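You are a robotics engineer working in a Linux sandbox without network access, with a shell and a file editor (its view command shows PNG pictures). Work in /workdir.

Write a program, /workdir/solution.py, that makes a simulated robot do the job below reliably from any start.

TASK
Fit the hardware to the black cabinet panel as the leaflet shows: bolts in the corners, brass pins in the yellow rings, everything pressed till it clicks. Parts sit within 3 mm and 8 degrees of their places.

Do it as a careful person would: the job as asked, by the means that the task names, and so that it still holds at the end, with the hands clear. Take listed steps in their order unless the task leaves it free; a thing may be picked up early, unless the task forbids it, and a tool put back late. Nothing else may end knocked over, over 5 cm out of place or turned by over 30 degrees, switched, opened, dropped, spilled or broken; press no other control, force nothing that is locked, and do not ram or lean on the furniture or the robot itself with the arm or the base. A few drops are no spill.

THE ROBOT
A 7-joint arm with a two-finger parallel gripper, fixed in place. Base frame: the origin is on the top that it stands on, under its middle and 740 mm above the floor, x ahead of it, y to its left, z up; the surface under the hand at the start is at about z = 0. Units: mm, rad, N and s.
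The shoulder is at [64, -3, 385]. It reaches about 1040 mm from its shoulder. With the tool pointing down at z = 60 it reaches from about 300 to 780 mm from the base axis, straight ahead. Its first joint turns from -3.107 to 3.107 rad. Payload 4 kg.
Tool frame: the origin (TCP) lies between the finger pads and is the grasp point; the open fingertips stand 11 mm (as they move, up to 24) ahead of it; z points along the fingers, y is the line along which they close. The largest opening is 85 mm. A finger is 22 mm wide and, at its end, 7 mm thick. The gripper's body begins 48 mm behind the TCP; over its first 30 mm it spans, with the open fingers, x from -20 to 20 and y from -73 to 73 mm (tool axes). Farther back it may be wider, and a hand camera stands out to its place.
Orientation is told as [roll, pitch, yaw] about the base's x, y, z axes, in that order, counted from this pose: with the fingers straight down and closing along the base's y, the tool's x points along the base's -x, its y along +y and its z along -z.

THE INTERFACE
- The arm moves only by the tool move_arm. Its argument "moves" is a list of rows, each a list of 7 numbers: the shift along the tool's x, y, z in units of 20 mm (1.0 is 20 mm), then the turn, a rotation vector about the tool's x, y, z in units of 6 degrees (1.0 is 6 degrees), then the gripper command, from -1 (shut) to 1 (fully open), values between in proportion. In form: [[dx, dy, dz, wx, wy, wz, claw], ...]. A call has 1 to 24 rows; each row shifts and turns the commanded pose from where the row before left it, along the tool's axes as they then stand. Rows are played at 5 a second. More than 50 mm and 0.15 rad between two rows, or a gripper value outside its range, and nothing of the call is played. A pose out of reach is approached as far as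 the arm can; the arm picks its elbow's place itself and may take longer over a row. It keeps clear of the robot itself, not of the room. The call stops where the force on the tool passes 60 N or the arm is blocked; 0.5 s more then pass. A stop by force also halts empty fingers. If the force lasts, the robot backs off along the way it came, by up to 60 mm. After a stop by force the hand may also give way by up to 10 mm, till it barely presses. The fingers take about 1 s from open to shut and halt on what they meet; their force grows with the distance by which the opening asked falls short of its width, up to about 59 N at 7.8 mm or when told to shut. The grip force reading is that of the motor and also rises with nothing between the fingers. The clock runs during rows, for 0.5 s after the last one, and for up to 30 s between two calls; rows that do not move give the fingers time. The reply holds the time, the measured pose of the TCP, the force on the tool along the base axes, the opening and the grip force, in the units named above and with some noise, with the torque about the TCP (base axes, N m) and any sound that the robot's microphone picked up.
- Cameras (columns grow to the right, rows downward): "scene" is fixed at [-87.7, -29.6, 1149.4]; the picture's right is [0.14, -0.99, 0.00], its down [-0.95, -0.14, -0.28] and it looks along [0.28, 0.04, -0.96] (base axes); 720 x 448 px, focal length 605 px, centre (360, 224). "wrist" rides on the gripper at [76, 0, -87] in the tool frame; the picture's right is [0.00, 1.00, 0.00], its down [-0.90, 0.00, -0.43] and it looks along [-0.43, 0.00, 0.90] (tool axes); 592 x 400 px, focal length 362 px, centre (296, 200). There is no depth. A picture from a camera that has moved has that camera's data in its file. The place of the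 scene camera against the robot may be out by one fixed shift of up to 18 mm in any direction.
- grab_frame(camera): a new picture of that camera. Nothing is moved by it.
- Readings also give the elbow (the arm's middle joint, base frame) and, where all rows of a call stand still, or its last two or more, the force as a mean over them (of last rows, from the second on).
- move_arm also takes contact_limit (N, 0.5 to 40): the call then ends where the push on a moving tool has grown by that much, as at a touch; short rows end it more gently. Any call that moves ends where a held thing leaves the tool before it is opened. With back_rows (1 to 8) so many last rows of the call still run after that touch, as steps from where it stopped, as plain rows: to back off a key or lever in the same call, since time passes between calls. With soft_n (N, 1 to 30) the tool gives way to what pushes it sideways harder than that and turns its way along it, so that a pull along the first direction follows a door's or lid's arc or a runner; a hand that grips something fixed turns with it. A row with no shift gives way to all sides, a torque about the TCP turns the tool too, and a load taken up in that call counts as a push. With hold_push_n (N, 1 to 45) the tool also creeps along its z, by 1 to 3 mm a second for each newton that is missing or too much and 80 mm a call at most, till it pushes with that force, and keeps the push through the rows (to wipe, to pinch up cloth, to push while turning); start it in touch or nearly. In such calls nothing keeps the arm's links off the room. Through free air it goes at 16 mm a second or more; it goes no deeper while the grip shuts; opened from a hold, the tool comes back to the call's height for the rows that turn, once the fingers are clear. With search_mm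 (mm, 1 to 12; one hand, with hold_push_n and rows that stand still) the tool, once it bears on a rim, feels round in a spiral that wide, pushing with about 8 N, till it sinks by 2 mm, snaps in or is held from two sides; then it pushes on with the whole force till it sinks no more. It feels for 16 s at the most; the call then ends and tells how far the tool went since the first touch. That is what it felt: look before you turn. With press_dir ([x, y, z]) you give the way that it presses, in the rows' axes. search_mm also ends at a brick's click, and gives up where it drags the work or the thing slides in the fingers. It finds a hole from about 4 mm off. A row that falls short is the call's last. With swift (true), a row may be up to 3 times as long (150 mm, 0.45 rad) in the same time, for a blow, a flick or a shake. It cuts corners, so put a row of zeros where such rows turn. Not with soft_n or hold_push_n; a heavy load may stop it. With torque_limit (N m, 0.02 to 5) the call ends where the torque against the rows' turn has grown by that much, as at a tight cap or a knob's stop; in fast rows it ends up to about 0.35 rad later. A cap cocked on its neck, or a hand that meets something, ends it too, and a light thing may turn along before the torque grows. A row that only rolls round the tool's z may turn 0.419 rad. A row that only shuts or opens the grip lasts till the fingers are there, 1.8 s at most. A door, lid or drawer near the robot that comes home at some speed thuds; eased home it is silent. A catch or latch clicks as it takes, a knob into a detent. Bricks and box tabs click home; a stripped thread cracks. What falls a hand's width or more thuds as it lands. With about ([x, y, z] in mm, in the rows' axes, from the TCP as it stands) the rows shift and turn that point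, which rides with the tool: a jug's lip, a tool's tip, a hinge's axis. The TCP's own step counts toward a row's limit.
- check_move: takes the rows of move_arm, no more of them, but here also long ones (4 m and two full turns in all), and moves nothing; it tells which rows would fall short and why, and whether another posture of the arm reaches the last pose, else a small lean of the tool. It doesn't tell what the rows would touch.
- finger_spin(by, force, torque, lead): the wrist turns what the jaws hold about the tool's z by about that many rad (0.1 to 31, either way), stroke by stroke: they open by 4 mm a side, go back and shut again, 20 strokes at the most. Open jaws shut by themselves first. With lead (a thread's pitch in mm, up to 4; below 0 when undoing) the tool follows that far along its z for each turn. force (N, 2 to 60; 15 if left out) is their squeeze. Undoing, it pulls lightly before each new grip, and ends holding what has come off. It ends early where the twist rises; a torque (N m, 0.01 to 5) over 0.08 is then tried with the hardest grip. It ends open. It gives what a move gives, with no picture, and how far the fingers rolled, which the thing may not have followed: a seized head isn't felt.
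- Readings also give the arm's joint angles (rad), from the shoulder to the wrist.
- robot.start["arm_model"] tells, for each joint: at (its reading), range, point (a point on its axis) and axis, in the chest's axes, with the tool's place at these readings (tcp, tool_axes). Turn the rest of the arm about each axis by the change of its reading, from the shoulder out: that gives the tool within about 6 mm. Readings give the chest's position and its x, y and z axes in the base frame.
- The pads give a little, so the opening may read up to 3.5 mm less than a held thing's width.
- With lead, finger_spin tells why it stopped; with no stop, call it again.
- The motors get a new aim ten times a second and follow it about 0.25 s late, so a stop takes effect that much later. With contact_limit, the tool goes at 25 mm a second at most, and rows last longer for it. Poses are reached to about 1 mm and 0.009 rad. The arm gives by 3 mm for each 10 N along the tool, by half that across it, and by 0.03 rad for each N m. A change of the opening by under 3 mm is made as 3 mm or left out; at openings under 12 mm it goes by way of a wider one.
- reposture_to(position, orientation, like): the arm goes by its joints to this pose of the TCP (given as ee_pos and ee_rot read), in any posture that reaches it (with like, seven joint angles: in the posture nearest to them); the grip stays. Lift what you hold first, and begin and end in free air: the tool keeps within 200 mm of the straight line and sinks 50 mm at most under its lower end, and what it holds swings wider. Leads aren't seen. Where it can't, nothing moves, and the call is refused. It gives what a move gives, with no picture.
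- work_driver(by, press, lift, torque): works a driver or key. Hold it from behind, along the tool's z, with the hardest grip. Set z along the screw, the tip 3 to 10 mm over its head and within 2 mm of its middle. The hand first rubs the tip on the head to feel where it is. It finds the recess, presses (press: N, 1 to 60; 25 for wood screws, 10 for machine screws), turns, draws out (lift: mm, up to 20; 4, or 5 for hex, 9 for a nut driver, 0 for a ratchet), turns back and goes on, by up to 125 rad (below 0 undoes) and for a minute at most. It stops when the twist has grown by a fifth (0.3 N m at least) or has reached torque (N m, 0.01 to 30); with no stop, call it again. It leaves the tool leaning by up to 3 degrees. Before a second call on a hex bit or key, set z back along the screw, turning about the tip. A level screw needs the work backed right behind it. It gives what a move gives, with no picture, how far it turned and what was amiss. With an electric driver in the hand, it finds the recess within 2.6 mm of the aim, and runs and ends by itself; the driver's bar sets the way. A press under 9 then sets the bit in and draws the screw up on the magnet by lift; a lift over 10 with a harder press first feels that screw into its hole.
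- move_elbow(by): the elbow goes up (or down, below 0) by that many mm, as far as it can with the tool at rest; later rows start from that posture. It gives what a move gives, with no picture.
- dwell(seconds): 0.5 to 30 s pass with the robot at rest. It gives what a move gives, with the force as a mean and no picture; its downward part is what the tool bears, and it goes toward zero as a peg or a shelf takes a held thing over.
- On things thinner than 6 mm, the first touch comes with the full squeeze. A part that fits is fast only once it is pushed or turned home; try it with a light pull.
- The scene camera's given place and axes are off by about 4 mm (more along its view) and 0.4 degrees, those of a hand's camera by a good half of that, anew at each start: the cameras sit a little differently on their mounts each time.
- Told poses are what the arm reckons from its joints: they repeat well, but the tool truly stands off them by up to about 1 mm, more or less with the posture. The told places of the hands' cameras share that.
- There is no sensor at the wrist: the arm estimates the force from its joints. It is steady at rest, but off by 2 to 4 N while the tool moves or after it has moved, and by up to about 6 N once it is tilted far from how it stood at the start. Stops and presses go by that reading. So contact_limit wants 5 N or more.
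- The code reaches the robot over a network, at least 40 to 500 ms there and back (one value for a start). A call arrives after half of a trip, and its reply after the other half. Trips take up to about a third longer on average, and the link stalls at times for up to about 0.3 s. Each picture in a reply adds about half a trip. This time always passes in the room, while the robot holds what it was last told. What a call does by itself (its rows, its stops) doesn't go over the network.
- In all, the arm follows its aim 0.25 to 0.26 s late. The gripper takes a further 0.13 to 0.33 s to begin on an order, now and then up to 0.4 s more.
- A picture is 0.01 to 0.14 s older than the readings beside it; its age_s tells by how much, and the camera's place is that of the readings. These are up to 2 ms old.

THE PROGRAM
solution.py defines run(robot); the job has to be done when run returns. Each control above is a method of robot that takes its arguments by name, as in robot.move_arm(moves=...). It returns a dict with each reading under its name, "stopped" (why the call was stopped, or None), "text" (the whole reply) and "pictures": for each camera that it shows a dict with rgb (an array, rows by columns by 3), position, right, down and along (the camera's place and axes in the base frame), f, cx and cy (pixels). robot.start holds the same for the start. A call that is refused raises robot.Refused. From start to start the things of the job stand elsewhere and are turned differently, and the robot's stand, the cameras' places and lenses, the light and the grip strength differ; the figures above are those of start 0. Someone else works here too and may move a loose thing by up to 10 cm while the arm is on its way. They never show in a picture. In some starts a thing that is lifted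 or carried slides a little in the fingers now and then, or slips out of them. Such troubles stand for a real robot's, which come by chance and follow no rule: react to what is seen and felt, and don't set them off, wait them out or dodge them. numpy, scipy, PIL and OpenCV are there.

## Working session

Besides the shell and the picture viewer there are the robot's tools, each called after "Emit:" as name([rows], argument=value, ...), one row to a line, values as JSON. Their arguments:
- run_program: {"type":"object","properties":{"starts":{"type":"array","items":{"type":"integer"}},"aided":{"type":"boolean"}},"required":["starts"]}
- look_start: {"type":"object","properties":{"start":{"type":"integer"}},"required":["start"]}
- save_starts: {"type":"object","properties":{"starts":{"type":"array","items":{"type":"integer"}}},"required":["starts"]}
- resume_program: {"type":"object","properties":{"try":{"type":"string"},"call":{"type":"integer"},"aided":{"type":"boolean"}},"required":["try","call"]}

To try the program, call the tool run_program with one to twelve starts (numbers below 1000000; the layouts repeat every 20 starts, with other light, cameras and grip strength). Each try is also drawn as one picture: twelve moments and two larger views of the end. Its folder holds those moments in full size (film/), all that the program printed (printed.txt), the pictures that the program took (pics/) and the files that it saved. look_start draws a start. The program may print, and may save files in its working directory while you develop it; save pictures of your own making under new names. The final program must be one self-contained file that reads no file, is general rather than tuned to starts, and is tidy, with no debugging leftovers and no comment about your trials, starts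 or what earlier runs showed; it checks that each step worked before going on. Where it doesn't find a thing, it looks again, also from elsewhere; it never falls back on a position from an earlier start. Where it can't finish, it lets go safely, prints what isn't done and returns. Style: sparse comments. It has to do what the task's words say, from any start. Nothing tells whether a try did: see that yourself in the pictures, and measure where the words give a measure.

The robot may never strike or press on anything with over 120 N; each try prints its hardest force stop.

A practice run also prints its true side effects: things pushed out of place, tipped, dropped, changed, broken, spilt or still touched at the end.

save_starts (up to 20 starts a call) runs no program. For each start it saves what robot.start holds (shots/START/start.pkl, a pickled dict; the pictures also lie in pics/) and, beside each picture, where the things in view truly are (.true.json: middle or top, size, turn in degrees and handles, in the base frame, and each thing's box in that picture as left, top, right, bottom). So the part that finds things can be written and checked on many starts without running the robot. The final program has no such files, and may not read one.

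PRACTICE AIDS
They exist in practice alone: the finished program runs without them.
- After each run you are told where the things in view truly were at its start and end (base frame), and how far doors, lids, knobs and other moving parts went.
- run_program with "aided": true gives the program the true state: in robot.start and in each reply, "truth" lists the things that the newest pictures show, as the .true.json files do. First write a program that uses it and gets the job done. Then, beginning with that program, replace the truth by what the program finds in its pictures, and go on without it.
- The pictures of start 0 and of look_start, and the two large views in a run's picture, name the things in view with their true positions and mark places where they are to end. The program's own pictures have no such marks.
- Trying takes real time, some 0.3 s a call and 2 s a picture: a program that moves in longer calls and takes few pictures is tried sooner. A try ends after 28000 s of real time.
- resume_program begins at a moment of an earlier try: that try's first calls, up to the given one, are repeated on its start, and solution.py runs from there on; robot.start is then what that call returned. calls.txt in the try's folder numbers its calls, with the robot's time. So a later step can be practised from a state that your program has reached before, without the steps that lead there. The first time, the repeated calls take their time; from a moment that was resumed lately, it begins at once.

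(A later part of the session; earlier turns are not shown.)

```bash
cd /workdir; cat src/l_work.py src/m_job.py
```

```text
# ---------------------------------------------------------------- handling

# How far over its seat a part is when it first can touch, and when it has surely gone in.
DEPTHS = {"dowel": (12, 9.7), "bolt": (10, 7.5), "pin": (9, 6.8), "clip": (9, 6.5), "plate": (10, 7.5), "hinge": (7, 6),
          "hinge cover": (4.5, 5), "hanger": (10, 7.5), "hanger cover": (17.5, 5)}
# Where a part is tried after each look at it: away from the camera, which judges that way worst, and across.
POKES = [[(0, 0), (1.4, 0), (-1.4, 0)], [(0, 0), (0, 1.2), (0, -1.2), (2.8, 0), (-2.8, 0)],
         [(0, 0), (1.4, 1.2), (-1.4, -1.2), (1.4, -1.2), (-1.4, 1.2)]]


def slack(view, point):
    """How far the holes near a point show off their places; the arm's reckoning is out by that much."""
    found, places = find_holes(view, 2)
    weight = 1 / (1 + (np.linalg.norm(HOLE_TOPS[found] - point, axis=1) / 50) ** 4)
    return weight @ (view.on_level(places, PANEL) - HOLE_TOPS[found]) / (weight.sum() + 0.2)


def pose_in_hand(shape, guess, view, tool):
    """The pose of a held part, which may have slid or swung between the pads."""
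    pads = tool @ pose(EZ * (tip_reach(view.gap) - 5))
    trust = stiffness((1.0, 0.15, 1.0), (0.004, 0.03, 0.004), tool[:3, :3])
    near = fit(shape, guess, [view], trust, (), 2.5)
    fits = [fit(shape, pads @ pose((x, 0, z), turn(EY * pitch)) @ inv(pads) @ guess, [view], trust / 2, (), 2.5)
            for x, z, pitch in itertools.product((0, 4, -4), (0, 4, -4, 8), (0, 0.15, -0.15, 0.35, -0.35))]

    def merit(T):
        shift, angle = apart(T, near)
        return support(shape, T, [view]) * (1 - min(0.25, shift / 10 + angle) - 0.08 * (T is not near))

    return max([near] + fits, key=merit)


class Hand:
    """Takes parts, sets them down, puts them in and presses on them."""

    def __init__(self, bench):
        self.bench, self.arm = bench, bench.arm
        self.part = self.held = None
        self.failed = []

    def planner(self, part):
        return Planner(self.arm.kin, self.bench.obstacles(part), self.failed)

    @property
    def load(self):
        return placed(self.held, self.part.kind.shape.boxes)

    def pick(self, part, grasp):
        arm, shape = self.arm, part.kind.shape
        self.failed.append(grasp.tool)
        arm.spread(grasp.opening, self.bench.obstacles())
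        arm.travel(shifted(grasp.tool, grasp.entry), self.bench.obstacles())
        view, screens = arm.look(), nearby(FURNITURE, part.middle, 100)
        T = fit(shape, grasp.T, [view], stiffness((1.2, 1.2, 0.4), (0.01, 0.01, 0.04)), screens, 2.0)
        seen = support(shape, T, [view], screens)
        log('pick',part.kind.name,'w %.0f/%.0f lean %.0f cost %.1f'%(grasp.width,grasp.opening,lean_of(grasp.tool),grasp.cost),'seen %.2f of %.2f'%(seen,part.score),'moved',carry(T,shape.middle)-carry(grasp.T,shape.middle),'%.1f deg'%(apart(T,grasp.T)[1]/DEG),view.name)
        keep(view,[(shape,grasp.T),(shape,T)],carry(T,shape.middle))
        if seen < 0.25 or apart(T, grasp.T)[0] > 3:
            raise Trouble("the part has moved")
        tool = T @ inv(grasp.T) @ grasp.tool
        going = arm.line(shifted(tool, grasp.entry * 0.3), contact_limit=14) and arm.glide(tool, contact_limit=14)
        for _ in range(2):
            going = going and apart(arm.T, tool)[0] > 1.2 and arm.glide(tool, contact_limit=14)
        if apart(arm.T, tool)[0] > (2.2 if part.kind.round else 3.2):
            sh(arm,'met')
            arm.line(shifted(arm.T, grasp.entry))
            raise Trouble("the fingers met something")
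        ray = carry(T, shape.middle) - view.eye
        rise = self.feel_floor(tool) if part.kind.round else 0.0
        offset = (arm.T[:3, 3] - tool[:3, 3] - rise * ray / min(ray[2], -0.6 * np.linalg.norm(ray))) @ tool[:3, :3]
        if not arm.take(grasp.width):
            sh(arm,'empty')
            arm.line(shifted(arm.T, grasp.entry))
            raise Trouble("the fingers did not find the part")
        sh(arm,'gripped')
        self.part, self.held = part, shifted(inv(grasp.G), -offset * (1, 0, 1))
        if not arm.line(shifted(arm.aim, EZ * 25), 9):
            raise Trouble("the part did not come up")
        self.failed.pop()

    def feel_floor(self, tool):
        """Touches a floor that the fingertips are just over; gives how much higher it is than reckoned."""
        arm, fingers = self.arm, finger_boxes(self.arm.opening)
        bottom = lowest(tool, fingers)
        floor = nearest_level(bottom)
        if clearance(placed(shifted(tool, -EZ * 2), fingers), FURNITURE) > 0 or bottom - floor > 2:
            return 0.0
        idle = arm.force[2]
        self.push(tool[2, 3] + floor - bottom - 2, 6, (tool, idle), 1.2)
        rise = lowest(arm.T, fingers) - floor if arm.force[2] - idle > 5 else 0.0
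        log('  floor rise %.1f F %.1f lag %.1f'%(lowest(arm.T, fingers) - floor,arm.force[2]-idle,arm.T[2,3]-arm.aim[2,3]))
        arm.line(shifted(arm.aim, EZ * (arm.T[2, 3] - arm.aim[2, 3])))
        return float(np.clip(rise, -1.5, 1.5))

    def look_in_hand(self):
        """Corrects how the part sits in the fingers; gives the view."""
        arm, view = self.arm, self.arm.look()
        guess=arm.T@self.held; shape=self.part.kind.shape
        T = pose_in_hand(self.part.kind.shape, arm.T @ self.held, view, arm.T)
        log('inhand','%.2f>%.2f'%(support(shape,guess,[view]),support(shape,T,[view])),(T[:3,3]-guess[:3,3])@arm.T[:3,:3],turn_of(T[:3,:3]@guess[:3,:3].T)@arm.T[:3,:3]/DEG,'truth',truth_off(view,self.part.kind,T),view.name)
        keep(view,[(shape,guess),(shape,T)],carry(T,shape.middle))
        self.held = inv(arm.T) @ T
        return view

    def let_go(self):
        arm, part = self.arm, self.part
        arm.holding, self.part = None, None
        part.T = arm.T @ self.held
        arm.line(arm.T)
        arm.release()
        way = self.planner(part).way_out(arm.T, arm.opening)
        arm.line(shifted(arm.aim, EZ * 30 if way is None else way))

    def put_down(self, rest):
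        arm = self.arm
        arm.travel(shifted(rest, EZ * 20) @ inv(self.held), self.bench.obstacles(self.part), self.load)
        self.look_in_hand()
        tool = rest @ inv(self.held)
        if np.isinf(self.planner(self.part).pose_cost(shifted(tool, EZ * 3), arm.gap + 7)):
            tool = arm.T
        bottom = min(lowest(tool, hand_boxes(arm.gap + 7)), carry(tool @ self.held, self.part.kind.shape.corners)[:, 2].min())
        if arm.line(shifted(tool, EZ * (PANEL + 4 - bottom)), contact_limit=12):
            self.push(tool[2, 3] + PANEL - 0.5 - bottom, 5, (arm.T, arm.force[2]))
        self.let_go()

    def set_down_here(self):
        """Lowers the held part till it touches, and lets go."""
        arm = self.arm
        drop = lowest(arm.T, np.concatenate([hand_boxes(arm.gap), self.load])) - ground(arm.T[:3, 3])
        arm.line(shifted(arm.T, -EZ * max(drop, 0.1)), 10, contact_limit=7)
        self.let_go()

    def shove(self, part, tool, shift):
        """Lowers the shut fingers behind a part or onto it, and moves them on by the shift."""
        arm = self.arm
        arm.spread(0, self.bench.obstacles())
        arm.travel(shifted(tool, EZ * 30), self.bench.obstacles())
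        if all(arm.glide(shifted(tool, EZ * height), contact_limit=10) for height in (9, 5)):
            self.push(tool[2, 3] - 0.3, 6, (tool, arm.force[2]), 1.5)
            sh(arm,'down')
            arm.line(shifted(arm.aim, shift), 8, contact_limit=13)
            part.T = shifted(part.T, (arm.T[:3, 3] - tool[:3, 3]) * (1, 1, 0))
            arm.line(shifted(arm.T, EZ * 2 - 2 * unit(shift)))
        sh(arm,'shoved')
        arm.line(shifted(arm.T, EZ * 30))

    def push(self, floor, force, free, step=2.5):
        """Presses straight down till a click, a force or a height of the tool; free is a reading just before it touched."""
        arm, (start, idle), clicks = self.arm, free, self.arm.clicks
        while arm.clicks == clicks and arm.T[2, 3] > floor + 0.4 and arm.force[2] - idle < force:
            drift = 0.7 * (start[:3, 3] - arm.T[:3, 3]) * (1, 1, 0)
            down = np.clip(min((force - arm.force[2] + idle) / 3, arm.T[2, 3] - floor), 1, step)
            going = arm.line(shifted(arm.aim, drift - EZ * down))
            log('    push h %.1f'%(arm.T[2,3]-floor),'aim %.1f'%(arm.aim[2,3]-floor),'F',np.round(arm.force-idle*EZ),'xy',(arm.T-start)[:2,3],'gap',arm.gap)
            if not going or arm.aim[2, 3] < floor - force / 2:
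                break

    def hover(self, place):
        """Brings the held part just over its place; gives the tool's pose with the part seated."""
        arm, kind, planner = self.arm, self.part.kind, self.planner(self.part)
        touch, entered = DEPTHS[kind.name]
        over, seat = EZ * (touch + 14), None
        for _ in range(4):
            for short in (None, entered - 1.2):
                if seat is None or np.isinf(planner.seat_cost(seat @ inv(self.held), arm.gap, entered - 1.2)):
                    cost, seat = planner.seat(kind, place, inv(self.held), arm.gap, short)
                    seat = seat if np.isfinite(cost) else None
            if seat is None:
                break
            tool = shifted(seat, over) @ inv(self.held)
            shift, angle = apart(arm.T, tool)
            if shift > 25 or angle > 0.3:
                detour = planner.way_round(tool, np.concatenate([hand_boxes(arm.gap), self.load]))
                arm.travel(shifted(tool, detour), planner.obstacles, self.load)
            if apart(arm.aim, tool)[0] > 0.1 and not arm.line(tool, contact_limit=14):
                break
            off = slack(self.look_in_hand(), place[:3, 3])
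            log('slack',off)
            shift, angle = apart(tool @ self.held, shifted(seat, over))
            if shift < 3 and angle < 0.08 and np.isfinite(planner.seat_cost(seat @ inv(self.held), arm.gap, entered - 1.2)):
                return shifted(seat, off) @ inv(self.held)
        raise Trouble("the part sits badly in the fingers")

    def poke(self, tool):
        """Lowers the held part toward a pose of the tool and, if it goes in, pushes it on; true if it went in."""
        arm, kind, clicks = self.arm, self.part.kind, self.arm.clicks
        touch, entered = DEPTHS[kind.name]
        for height in (7, 4, 2):
            if not arm.glide(shifted(tool, EZ * (touch + height)), contact_limit=10):
                log('stopped on the way',arm.T[2,3]-tool[2,3])
                arm.line(shifted(arm.T, EZ * 4))
                return False
        floor = tool[2, 3] + max(PANEL - lowest(tool, finger_boxes(arm.gap)), -1.5)
        log('poke floor %.1f'%(floor-tool[2,3]),'lean %.0f'%lean_of(tool),arm.T[:3,3]-tool[:3,3],'%.3f'%apart(arm.T,tool)[1],np.round(arm.force))
        idle = arm.force[2]
        self.push(max(floor, tool[2, 3] + entered - 1.5), 11, (tool, idle), 1.5)
        blocked = arm.T[2, 3] > tool[2, 3] + entered
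        if arm.clicks == clicks and not blocked:
            aslant = kind.round and abs(self.held[2, 2]) < np.cos(25 * DEG)
            self.push(floor, 13 if aslant else 50, (arm.T, idle), 1.5)
            blocked = kind.name in RESTS_ON and arm.force[2] - idle > 48
        log('blocked at' if blocked and arm.clicks==clicks else 'entered to','%.1f'%(arm.T[2,3]-tool[2,3]),'F %.0f'%(arm.force[2]-idle))
        if arm.clicks > clicks or not blocked:
            return True
        arm.line(shifted(arm.T, EZ * 4))
        return False

    def insert(self, place):
        """Puts the held part into its place and lets go of it; true if it clicked."""
        arm, clicks = self.arm, self.arm.clicks
        for pokes in POKES:
            tool = self.hover(place)
            axes = turn(EZ * heading(place[:3, 3] - (tool @ CAMERA)[:3, 3]))
            if any(self.poke(shifted(tool, axes[:, :2] @ poke)) for poke in pokes):
                self.let_go()
                return arm.clicks > clicks
            arm.line(shifted(arm.aim, EZ * 10))
            if self.part.kind.name == "hanger cover":
                self.held = self.held @ flat(0, 0, 0, np.pi)
        raise Trouble("the part does not go in")

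    def press(self, part, place):
        """Presses the part home with the tips of the shut fingers; true at a click."""
        arm, planner = self.arm, self.planner(part)
        top = carry(place, EZ * part.kind.shape.corners[:, 2].max())
        leans = np.array([0, 6, -6, 12, -12, 18, -18, 27, -27, 36]) * DEG
        options = []
        for yaw, lean in itertools.product(np.arange(24) * np.pi / 12, leans):
            R = tool_axes(yaw, lean)
            tool = pose(top - R @ (-10.5 * np.sign(lean), 0, tip_reach(0)), R)
            cost = abs(lean) * 6 + planner.pose_cost(tool, 0) + arm.kin.strain(shifted(tool, EZ * 40))
            if np.isfinite(cost):
                options.append((cost + 0.1 * np.abs(arm.kin.solve(tool) - arm.q).max(), tool))
        if not options:
            raise Trouble("the part can't be pressed")
        tool = cheapest(options, 1)[0][1]
        arm.spread(0, self.bench.obstacles())
        height = max(carry(part.T, part.kind.shape.corners)[:, 2].max() - top[2], 2) + 4
        arm.travel(shifted(tool, EZ * (height + 20)), self.bench.obstacles())
        for over in (6, 0):
            arm.glide(shifted(tool, EZ * (height + over)), contact_limit=10)
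        log('press lean %.0f'%lean_of(tool),arm.T[:3,3]-tool[:3,3])
        clicks = arm.clicks
        self.push(tool[2, 3] - 1.5, 56, (arm.T, arm.force[2]))
        arm.line(shifted(tool, EZ * 35))
        return arm.clicks > clicks

    def recover(self):
        """Leaves the hand empty and clear after a mishap."""
        arm = self.arm
        if arm.holding:
            rest = self.planner(self.part).parking(self.part.kind, (arm.T @ self.held)[:3, :3], inv(self.held), arm.gap)
            with contextlib.suppress(Trouble):
                if rest is not None:
                    self.put_down(rest)
        for _ in range(3):
            with contextlib.suppress(Trouble):
                if arm.holding:
                    self.set_down_here()
        if self.part:
            self.part.T = arm.T @ self.held
            self.bench.strike_off(self.part)
            self.part = None
            arm.release()
        arm.line(arm.raised(arm.T, hand_boxes(arm.gap), 80), contact_limit=20)


# ---------------------------------------------------------------- the job

ATTEMPTS = 20


def on_panel(part):
    return (np.abs(part.middle[:2]) < (200, 130)).all()


class Job:
    """Works through the leaflet's steps; done holds the fitted parts by their kind's name and their place's number."""

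    def __init__(self, arm, done):
        self.arm, self.done = arm, done
        self.bench = Bench(arm)
        self.hand = Hand(self.bench)
        self.pops = self.shoves = 0

    def plan(self, part, place):
        """The cost, the grasp, and the pose to lay the part down in first, if any."""
        planner = self.hand.planner(part)
        cost, grasp = planner.direct(part.kind, part.T, place)
        staged = planner.staged(part.kind, part.T, place) if cost > 4.5 else (np.inf, None, None)
        log('plan',part.kind.name,part.middle,'%.1f %.1f'%(cost,staged[0]))
        return staged if staged[0] + (2.0 if on_panel(part) else 0.3) < cost else (cost, grasp, None)

    def choose(self, kind, place):
        """The loose part that is easiest to fit; one that is on the panel already comes first."""
        bench = self.bench
        if bench.last_seen is not None or not bench.loose(kind):
            bench.find_missing()
        loose = bench.loose(kind)
        loose = [part for part in loose if kind.stands(part.T, [place])] or list(filter(on_panel, loose)) or loose
        if len(loose) < 2:
            return next(iter(loose), None)
        return min(loose, key=lambda part: self.plan(part, place)[0])

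    def is_in(self, part, place, views):
        bench, middle = self.bench, carry(place, part.kind.shape.middle)
        return (bench.stands_at(part, place, views)
                or bench.stands_at(part, place, bench.close_views(middle, 150 + part.kind.shape.radius)))

    def clear_away(self, part, place):
        """Takes other loose parts that lie about the place to the middle of the panel."""
        room = placed(place, part.kind.shape.boxes)
        for other in list(self.bench.parts):
            if other is not part and not other.fitted and on_panel(other) and clearance(other.boxes, room) < 22:
                if self.bench.locate(other):
                    grasp, rest = self.hand.planner(other).tumbled(other.kind, other.T)
                    if grasp:
                        self.hand.pick(other, grasp)
                        self.hand.put_down(rest)

    def advance(self, part, place):
        """Takes a part one step toward its place; true once it has clicked in there."""
        hand, kind = self.hand, part.kind
        self.clear_away(part, place)
        if not self.bench.locate(part):
            raise Trouble("the part is not where it was")
        _, grasp, rest = self.plan(part, place)
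        if grasp is None and not kind.round:
            grasp, rest = hand.planner(part).tumbled(kind, part.T)
        misses = sum(np.linalg.norm(tool[:3, 3] - part.middle) < 45 for tool in hand.failed)
        if (grasp is None or misses > 2) and not kind.stands(part.T, kind.homes + kind.places):
            shove = hand.planner(part).shove(part, self.shoves)
            if shove:
                log('shove',shove[0][:3,3],'lean %.0f'%lean_of(shove[0]),shove[1])
                self.shoves += 1
                hand.failed.clear()
                hand.shove(part, *shove)
                return False
        if grasp is None:
            if kind.stands(part.T, [place]):
                return hand.press(part, place)
            raise Trouble("there is no way to take the part")
        hand.pick(part, grasp)
        if rest is not None:
            hand.put_down(rest)
            return False
        clicked = hand.insert(place)
        is_in = self.is_in(part, place, [self.arm.look()])
        return clicked or (is_in and hand.press(part, place))

    def install(self, kind, n):
        """Works at one place till a part has clicked in there or a fitted one is heard to come out; false on giving up."""
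        part, place = None, kind.places[n]
        log('=====',kind.name,place[:2,3],self.arm.reply['time'],'cpu %.0f'%time.process_time())
        self.hand.failed.clear()
        self.shoves = 0
        for attempt in range(1, ATTEMPTS):
            try:
                if attempt % 4 == 0:
                    self.bench.check_panel()
                if attempt % 8 == 0:
                    self.bench.start_afresh([part] if part else [])
                if part not in self.bench.loose(kind):
                    part = self.choose(kind, place)
                if part is None:
                    return False
                if self.advance(part, place):
                    part.T, part.fitted = place @ flat(0, 0, 0, heading((inv(place) @ part.T)[:, 0])), True
                    self.done[kind.name, n] = part
                    return True
            except (Trouble, ValueError) as trouble:
                print(f"{kind.name}: {trouble}")
                log('TROUBLE',trouble if isinstance(trouble,Trouble) else __import__('traceback').format_exc())
                self.hand.recover()
            if self.arm.pops > self.pops:
                return True
        return False

    def due(self, given_up):
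        """The first place in the leaflet's order that is open and has what it rests on."""
        return next(((kind, n) for kind in KINDS for n in range(len(kind.places))
                     if (kind.name, n) not in [*self.done, *given_up]
                     and (kind.name not in RESTS_ON or (RESTS_ON[kind.name], n) in self.done)), None)

    def fit_all(self):
        given_up = []
        while self.due(given_up):
            kind, n = self.due(given_up)
            if not self.install(kind, n) or self.arm.pops > 10:
                given_up.append((kind.name, n))
            if self.arm.pops > self.pops:
                self.check_all()

    def still_in(self, part, place, views):
        return self.is_in(part, place, best_views(views, part.middle)) or (
            self.bench.locate(part) and part.kind.stands(part.T, [place]))

    def check_all(self):
        """Looks the fitted parts over: one that is gone is loose again, one that may stand proud is pressed again."""
        log('===== check',self.arm.reply['time'],'cpu %.0f'%time.process_time())
        popped, self.pops = self.arm.pops > self.pops, self.arm.pops
        views = self.bench.survey([(-140, -70), (-140, 60), (0, 60), (140, 60), (140, -70), (0, -70)], 220)
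        for (name, n), part in list(self.done.items()):
            place = part.kind.places[n]
            covered = any(RESTS_ON.get(other) == name for other, k in self.done if k == n)
            baseless = name in RESTS_ON and (RESTS_ON[name], n) not in self.done
            if baseless or ((popped or not covered) and not self.still_in(part, place, views)):
                part.fitted = False
                del self.done[name, n]
            elif not covered and (popped or (part.middle - carry(place, part.kind.shape.middle))[2] > 4.5):
                with contextlib.suppress(Trouble):
                    self.hand.press(part, place)

    def work(self):
        try:
            self.fit_all()
            self.check_all()
            self.fit_all()
        finally:
            self.hand.recover()


def run(robot):
    arm, done = Arm(robot), {}
    try:
        Job(arm, done).work()
        arm.line(arm.raised(arm.T, hand_boxes(arm.gap), 150))
    except Exception as error:
        log(__import__('traceback').format_exc())
        print(f"Stopped: {error}")
    left = [f"{kind.name} {n + 1}" for kind in KINDS for n in range(len(kind.homes)) if (kind.name, n) not in done]
    print("Not done: " + ", ".join(left) if left else "All parts are fitted.")
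```

```bash
cd /workdir; cat src/h_arm.py src/j_bench.py
```

```text
# ---------------------------------------------------------------- moving

def steps(A, B, step=45.0):
    d, a = apart(A, B)
    n = int(max(1, np.ceil(d / step), np.ceil(a / 0.14)))
    return [between(A, B, (i + 1) / n) for i in range(n)]


def hand_boxes(gap):
    return np.concatenate([finger_boxes(gap), body_boxes(gap)])


def lowest(T, boxes):
    return corners_of(placed(T, boxes))[..., 2].min()


class Arm:
    """The robot's controls, with poses in the working frame."""

    def __init__(self, robot):
        self.robot = robot
        self.kin = Kinematics(robot.start)
        self.frame, self.mount = np.eye(4), np.eye(4)
        self.opening, self.holding = 85.0, None
        self.clicks = self.pops = 0
        self.read(robot.start)
        self.aim = self.T

    def adopt(self, frame, mount):
        change = inv(frame) @ self.frame
        self.T, self.aim = change @ self.T, change @ self.aim
        self.frame = self.kin.frame = frame
        self.mount = mount

    def read(self, reply):
        self.reply = reply
        R = Rotation.from_euler("xyz", reply["ee_rot"]).as_matrix() @ DOWN
        self.T = inv(self.frame) @ pose(reply["ee_pos"], R)
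        self.q = np.array(reply["joint angles"])
        self.gap = reply["finger_gap"]
        self.force = np.array(reply.get("mean force", reply["force"])) @ self.frame[:3, :3]
        heard = " ".join(line for line in reply.get("text", "").split("\n") if line.startswith("heard"))
        self.clicks += "snap" in heard or "click" in heard
        self.pops += "pop" in heard
        return reply

    def play(self, poses, **options):
        """Runs through the poses; false if the arm stopped short."""
        rows, at = [], self.aim
        for T in poses:
            D = inv(at) @ T
            rows.append([float(v) for v in (*D[:3, 3] / 20, *turn_of(D[:3, :3]) / (6 * DEG), self.opening / 42.5 - 1)])
            at = T
        for i in range(0, len(rows), 24):
            try:
                reply = self.read(self.robot.move_arm(moves=rows[i:i + 24], **options))
            except self.robot.Refused as refusal:
                raise Trouble(f"a move was refused: {refusal}")
            stopped = reply["stopped"] or "out of reach" in reply["text"]
            self.aim = self.T if stopped else poses[min(i + 23, len(poses) - 1)]
            self.check_grip()
            if stopped:
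                return False
        return True

    def check_grip(self):
        if self.holding and not self.holding - 4.5 < self.gap < self.holding + 3:
            self.holding = self.gap if self.gap > 2.5 else None
            raise Trouble("the part has shifted in the fingers" if self.holding else "the part has slipped out")

    def line(self, T, step=45.0, **options):
        return self.play(steps(self.aim, T, step), **options)

    def glide(self, T, **options):
        """Moves on to a pose, making up for how far the arm now stands off its aim."""
        return self.line(T @ inv(self.T) @ self.aim, **options)

    def grip(self, opening):
        self.opening = float(opening)
        self.play([self.aim])

    def take(self, width):
        """Shuts the fingers on a thing of this width; false, and open again, if they find none."""
        opening = self.opening
        self.grip(0)
        if width - 4.5 < self.gap < width + 3:
            self.holding = width
        else:
            self.grip(opening)
        return self.holding is not None

    def release(self):
        self.holding = None
        self.grip(min(max(self.gap + 7, 13), 85))

    def reposture(self, q):
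        """Goes by the joints to these angles; false if the arm will not."""
        B = self.kin.chain(q)[0]
        angles = Rotation.from_matrix(B[:3, :3] @ DOWN).as_euler("xyz")
        try:
            self.read(self.robot.reposture_to(position=B[:3, 3].tolist(), orientation=angles.tolist(), like=q.tolist()))
        except self.robot.Refused as refusal:
            log('   refused',refusal)
            return False
        self.aim = self.T
        self.check_grip()
        return True

    def sort_out(self, goal, obstacles, boxes):
        """Brings the joints back to the posture that is reckoned with, over the hand's place or over the goal."""
        self.line(self.raised(self.T, boxes, 130))
        options = []
        for T, height in itertools.product((self.T, goal), (130, 210, 290, 370)):
            T = self.raised(T, boxes, height)
            if np.isfinite(self.kin.strain(T)):
                q = self.kin.solve(T)
                path = np.linspace(self.q, q, 2 * int(np.abs(q - self.q).max() / 0.4) + 3)
                room = min(clearance(placed(self.kin.forward(p), boxes), obstacles, 25) for p in path[1:])
                options.append((self.kin.strain(T) + apart(self.T, T)[0] / 200 - room / 3, path))
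        for _, path in cheapest(options, 1):
            if not self.reposture(path[-1]):
                for q in path[2::2]:
                    self.reposture(q)

    def in_posture(self):
        """Whether the joints stand about as they are reckoned to."""
        q = self.kin.solve(self.aim)
        if q is None or abs(self.q[2]) > 0.4 or abs(self.q[6]) > 2.98:
            return False
        roll = (self.q - q)[[4, 6]] @ self.kin.signs[[4, 6]]
        return abs(self.q[4] - q[4]) < 1.5 and abs(roll) < 1.5

    def swing(self, A, B):
        """Poses from A to B on a straight line in joint space."""
        qa, qb = self.kin.solve(A), self.kin.solve(B)
        Da, Db = inv(self.kin.forward(qa)) @ A, inv(self.kin.forward(qb)) @ B
        n = int(np.abs(qb - qa).sum() / 0.05) + 2
        fine = [self.kin.forward(qa + (qb - qa) * t) @ between(Da, Db, t) for t in np.linspace(0, 1, n)]
        path = [A]
        for T, after in zip(fine[1:-1], fine[2:]):
            d, a = apart(path[-1], after)
            if d > 45 or a > 0.14:
                path += steps(path[-1], T)
        return path[1:] + steps(path[-1], B)

    def raised(self, T, boxes, height):
        """An easy pose over T at which the boxes clear a height."""
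        lift = EZ * max(0.0, height - lowest(T, boxes))
        outward = unit((T[:3, 3] - inv(self.frame)[:3, 3]) * (1, 1, 0))
        options = [shifted(T, lift + outward * out) for out in (0, 40, -40, 80, 120)]
        return min(options, key=lambda V: self.kin.strain(V) + np.linalg.norm(V[:2, 3] - T[:2, 3]) / 60)

    def leg(self, A, B):
        """Poses from A to B, on a straight line where that lies within reach."""
        line = steps(A, B)
        reached = [self.kin.solve(T) is not None for T in [A] + line]
        return self.swing(A, B) if reached[0] and reached[-1] and not all(reached) else line

    def route(self, goal, obstacles, boxes):
        """Poses to the goal along which the room round the boxes grows from what it is at the two ends."""
        def room(T):
            return clearance(placed(T, boxes), obstacles)

        def wanted(T):
            return min(20, *(min(start, 12) + np.dot(apart(T, end), (0.12, 15)) - 1 for end, start in ends))

        ends = [(T, room(T)) for T in (self.aim, goal)]
        best, widest = None, -np.inf
        for height in (0, 90, 140, 200, 290, 380):
            A, B = (self.raised(T, boxes, height) if height else T for T in (self.aim, goal))
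            if self.kin.solve(A) is None or self.kin.solve(B) is None:
                continue
            path = self.leg(self.aim, A) + self.swing(A, B) + self.leg(B, goal) if height else self.swing(A, B)
            checks = [between(T, after, t) for T, after in zip([self.aim] + path, path) for t in (0.34, 0.67, 1)]
            rooms = np.array([room(T) for T in checks])
            spare = min(rooms - [wanted(T) for T in checks])
            if spare > widest and rooms.min() > min(ends[0][1], ends[1][1], 3) - 2:
                best, widest = path, spare
            if widest >= 0:
                break
        if best is None:
            raise Trouble("there is no free way")
        return best

    def spread(self, opening, obstacles):
        """Changes the opening of the empty fingers, after rising if they have no room for that."""
        if opening != self.opening:
            swept = np.concatenate([hand_boxes(gap) for gap in np.linspace(self.gap, opening, 7)])
            lifts = np.outer(np.arange(0, 81, 10), EZ)
            lift = lifts[np.argmax(clearances(placed(self.aim, swept), obstacles, lifts, 5))]
            if lift.any():
                self.line(shifted(self.aim, lift))
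            self.grip(opening)

    def travel(self, goal, obstacles, load=()):
        """Takes the hand, with the boxes of its load, to a pose by a free way."""
        boxes = np.concatenate([hand_boxes(self.gap), np.reshape(load, (-1, 4, 4))])
        sorted_out = False
        for _ in range(4):
            if self.kin.solve(self.aim) is None:
                self.line(self.raised(self.aim, boxes, lowest(self.aim, boxes) + 20))
            arrived = self.play(self.route(goal, obstacles, boxes))
            d, a = apart(self.T, goal)
            if arrived and d < 3.5 and a < 0.03 and (sorted_out or self.in_posture()):
                return
            self.aim = self.T
            if not arrived or not self.in_posture():
                self.sort_out(goal, obstacles, boxes)
                sorted_out = True
        raise Trouble("the arm did not arrive")

    def look(self):
        picture = self.robot.grab_frame(camera="wrist")["pictures"]["wrist"]
        return View(picture, self.gap).settle(self.frame, self.mount)

    def viewpoint(self, target, distance, toward, obstacles, spread=(0, 12, 24), yaws=24):
        """An easy tool pose whose camera faces the target from about the direction toward, or None."""
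        options = []
        across = unit(np.cross(toward, (0.6, 0.8, 0.01)))
        for off in spread:
            for around in np.arange(8 if off else 1) * np.pi / 4:
                z = -turn(turn(toward * around) @ across * off * DEG) @ toward
                for yaw in (np.arange(yaws) * 2 * np.pi / yaws if np.isscalar(yaws) else yaws):
                    y = np.array([np.cos(yaw), np.sin(yaw), 0])
                    x = unit(np.cross(y, z))
                    T = pose(target - z * distance, np.column_stack([x, np.cross(z, x), z])) @ inv(CAMERA)
                    strain = self.kin.strain(T)
                    if np.isfinite(strain) and T[2, 2] < -0.2:
                        options.append((off / 10 + 2 * strain + 0.3 * np.abs(self.kin.solve(T) - self.q).max(), T))
        for _, T in sorted(options, key=lambda option: option[0]):
            if clearance(placed(T, hand_boxes(85)), obstacles) > 20:
                return T
        return None


# ---------------------------------------------------------------- the workplace

LEAFLET_LEAN = 27 * DEG
SURVEY = [(450, 110), (300, 110), (100, 110), (-100, 110), (-300, 120), (-440, 120), (-440, -20), (-300, -20),
          (-440, -160), (-300, -160), (-100, -150), (100, -150), (300, -160), (450, -160), (450, -20), (300, -20),
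          (100, -20), (-100, -20)]
WIDE_SURVEY = [(x, y) for n, y in enumerate((190, 60, -70, -200, -310))
               for x in range(-490, 531, 145)[::(-1) ** n] if abs(x) > 220 or -250 < y < 150]


def find_leaflet(views):
    """The room that the standing leaflet takes, from its light border; all of the back if it is not seen."""
    rim = [(s, 0, 0, 1) for s in range(-200, 201, 40)] + [
        (side * 210, t, -side, 0) for side in (1, -1) for t in range(10, 130, 20)]
    rim = np.array(rim, float)
    up = np.array([0, np.sin(LEAFLET_LEAN), np.cos(LEAFLET_LEAN)])
    pairs = np.array([np.outer(rim[:, 0] + d * rim[:, 2], EX) + np.outer(rim[:, 1] + d * rim[:, 3], up) for d in (4, -7)])
    feet = np.array([(x, y, 0) for x in range(-180, 181, 4) for y in range(148, 240, 3)], float)
    best = (0.35, None)
    for yaw in np.arange(-6, 7, 2) * DEG:
        points = feet[:, None, None] + pairs @ turn(EZ * yaw).T
        total, count = np.zeros((2, len(feet), len(rim)))
        for view in views:
            uv = view.project(points)
            light, shown = sample(view.soft[..., 2], uv), view.shows(uv).all(axis=1)
            total += shown * ramp((light[:, 0] + 10) / (light[:, 1] + 10), 1.2, 2)
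            count += shown
        score = (total / (count + 0.3)).mean(axis=1)
        if score.max() > best[0]:
            best = score.max(), flat(*feet[np.argmax(score)], yaw)
    foot, half = (flat(0, 155, 0), 340) if best[1] is None else (best[1], 214)
    return placed(foot @ pose(R=turn(EX * -LEAFLET_LEAN)), block(-half, half, -4, 90, 0, 302))


class Bench:
    """What is known about the things around the robot, and the looking that keeps it true."""

    def __init__(self, arm):
        self.arm = arm
        self.parts, self.refuted, self.last_seen = [], [], None
        self.tall, self.wall, self.wide_searches = ROBOT_STAND, None, 0
        self.find_panel()

    def overview(self):
        """A view from high up that shows the panel, and the panel's frame in the base frame."""
        arm = self.arm
        self.fixed = np.concatenate([self.tall, [block(-2000, 2000, -2000, 2000, -50, 280)]])
        arm.line(shifted(arm.aim, EZ * max(0, 380 - arm.aim[2, 3])))
        for x, y in ((330, 0), (330, -170), (330, 170), (220, -300), (220, 300), (460, 0)):
            view = self.look_at(carry(inv(arm.frame), (x, y, PANEL)), 520, EZ)
            frame = view and match_panel(view)
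            if frame is not None:
                return view, arm.frame @ frame
        raise Trouble("the panel was not found")

    def find_panel(self):
        overview, frame = self.overview()
        views = [overview]
        self.adopt(frame, self.arm.mount, views)
        for x, yaw in ((-70, 90), (-60, 0), (0, 270), (60, 180), (70, 90)):
            views.append(self.look_at(np.array([x, 0, PANEL]), 280, EZ, yaws=(yaw + np.arange(-45, 46, 15)) * DEG))
        views = [view for view in views if view]
        self.adopt(*calibrate(views, frame), views)
        self.cast = colour_cast(views)
        PIN.places = PIN.places or ringed_holes(views)

    def adopt(self, frame, mount, views):
        self.arm.adopt(frame, mount)
        self.wall = placed(frame, WALL) if self.wall is None else self.wall
        self.tall = np.concatenate([find_leaflet([view.settle(frame, mount) for view in views]),
                                    placed(inv(frame), [*ROBOT_STAND, *self.wall])])
        self.fixed = np.concatenate([FURNITURE, self.tall])

    def check_panel(self):
        """Finds the panel anew if its holes no longer show where they were."""
        view = self.look_at(EZ * PANEL, 240, EZ)
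        log('holes',view and len(find_holes(view,1.5)[0]))
        if view and len(find_holes(view, 1.5)[0]) < 3:
            with contextlib.suppress(Trouble):
                self.find_panel()
            self.fixed = np.concatenate([FURNITURE, self.tall])

    def others(self, but=None):
        return np.concatenate([np.zeros((0, 4, 4))] + [part.boxes for part in self.parts if part is not but])

    def obstacles(self, but=None):
        return np.concatenate([self.fixed, self.others(but)])

    def loose(self, kind):
        return [part for part in self.parts if part.kind is kind and not part.fitted]

    def look_at(self, target, distance, toward, **options):
        """A view of a point from about a given direction, or None if the arm can't get there."""
        obstacles = self.obstacles()
        T = self.arm.viewpoint(target, distance, toward, obstacles, **options)
        if T is None:
            return None
        try:
            self.arm.spread(85, obstacles)
            self.arm.travel(T, obstacles)
        except Trouble:
            return None
        return self.arm.look()

    def survey(self, spots, height=260):
        views = [self.look_at(np.array([x, y, BOARD]), height, EZ, spread=(0, 12, 24, 34)) for x, y in spots]
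        return [view.ignore(self.tall) for view in views if view]

    def close_views(self, point, distance=175, count=2):
        """Views of a point from different sides."""
        views, first = [], heading(self.arm.T[:3, 0])
        for azimuth in first + np.array([0, 120, -120, 60, -60, 180]) * DEG:
            toward = turn(EZ * azimuth) @ turn(EY * 27 * DEG) @ EZ
            if len(views) < count and all(unit(view.eye - point) @ toward < 0.93 for view in views):
                view = self.look_at(point, distance, toward, spread=(0, 12, 22))
                if view and not hidden(point[None], view.eye, *box_planes(self.tall))[0]:
                    views.append(view.ignore(self.tall))
        return views

    def locate(self, part):
        """Measures from close by how a loose part lies; if it is not there, it is struck off."""
        kind = part.kind
        for _ in range(3):
            middle = part.middle
            views = self.close_views(middle, 150 + kind.shape.radius)
            self.strike_off(part)
            if not views:
                break
            best = examine(kind, part.T, views, self.cast)
            if best.score < 0.6:
                best = polish(best, views, self.cast)
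            rivals = [] if overlap(best, self.parts) else [best]
            if not rivals or best.score < SURE:
                rivals += discover(views, self.cast, middle[:2] - 55, middle[:2] + 55, {kind: 1}, self.parts)
            best = max(rivals, key=lambda rival: rival.score, default=None)
            if best is None or best.score < CLOSE_ENOUGH:
                break
            part.T, part.score = best.T, best.score
            self.parts.append(part)
            if np.linalg.norm(part.middle - middle) < 25:
                break
        found = part in self.parts
        self.last_seen = None if found else middle
        self.refuted += [] if found else [part]
        return found

    def stands_at(self, part, place, views):
        """Whether the views show the part on its place or part way into it."""
        if not views:
            return False
        kind, screens = part.kind, nearby(self.obstacles(part), place[:3, 3], 100)
        upright = place @ flat(0, 0, 0, heading((inv(place) @ part.T)[:, 0]))
        fits = [fit(kind.shape, guess, views, stiffness((0.8, 0.8, 2), 0.05), screens, 2.5)
                for guess in [part.T] + kind.started(upright)]
        T = max(fits, key=lambda T: support(kind.shape, T, views, screens))
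        score = support(kind.shape, T, views, screens) * np.sqrt(colour_match(kind, T, views, self.cast, screens))
        log('stands',kind.name,'%.2f'%score,T[:3,3]-place[:3,3],'tilt %.1f'%(np.arccos(T[2,2])/DEG),'truth',truth_off(views[0],kind,place),views[0].name)
        keep(views[0],[(kind.shape,T)],carry(T,kind.shape.middle))
        if score < CLOSE_ENOUGH or not kind.stands(T, [place], 10):
            return False
        part.T, part.score = T, score
        return True

    def strike_off(self, part):
        """Forgets where a part is, but for a point to begin the search at."""
        self.parts.remove(part)
        self.last_seen = part.middle

    def missing(self):
        counts = {kind: len(kind.homes) - sum(part.kind is kind for part in self.parts) for kind in KINDS}
        return {kind: count for kind, count in counts.items() if count > 0}

    def search(self, spots, height):
        """Looks for the missing parts from over the spots, and at the doubtful finds from close by."""
        views = self.survey(spots, height)
        low, high = np.min(spots, axis=0) - 120, np.max(spots, axis=0) + 120
        for _ in range(3 if views else 0):
            found = discover(views, self.cast, low, high, self.missing(), self.parts, self.refuted)
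            self.parts += found
            log('found',[(p.kind.name,np.round(p.middle).astype(int).tolist(),round(float(p.score),2)) for p in found if len(found)<6 or p.score<0.45])
            doubtful = [part for part in found if part.score < 0.52 and not part.kind.stands(part.T, part.kind.homes, 3)]
            if all([self.locate(part) for part in doubtful]):
                break

    def find_missing(self):
        """Looks around where a part was last seen, then all over, then all over from elsewhere."""
        plans = [(SURVEY, 260), (WIDE_SURVEY, 230)] if self.wide_searches < 6 else []
        if self.last_seen is not None:
            x, y = np.clip(self.last_seen[:2], (-430, -170), (440, 110))
            plans.insert(0, ([(x + dx, y + dy) for dx, dy in ((-60, -50), (60, -50), (60, 50), (-60, 50))], 250))
        for spots, height in plans:
            if self.missing():
                if spots is WIDE_SURVEY:
                    self.refuted, self.wide_searches = [], self.wide_searches + 1
                self.search(spots, height)
        log('missing',[k.name for k in self.missing()])
        self.last_seen = None

    def start_afresh(self, doubted):
        """Forgets all loose parts and finds them anew, at first leaving the doubted ones aside."""
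        self.parts, self.refuted, self.last_seen = [part for part in self.parts if part.fitted], doubted, None
        self.find_missing()
```

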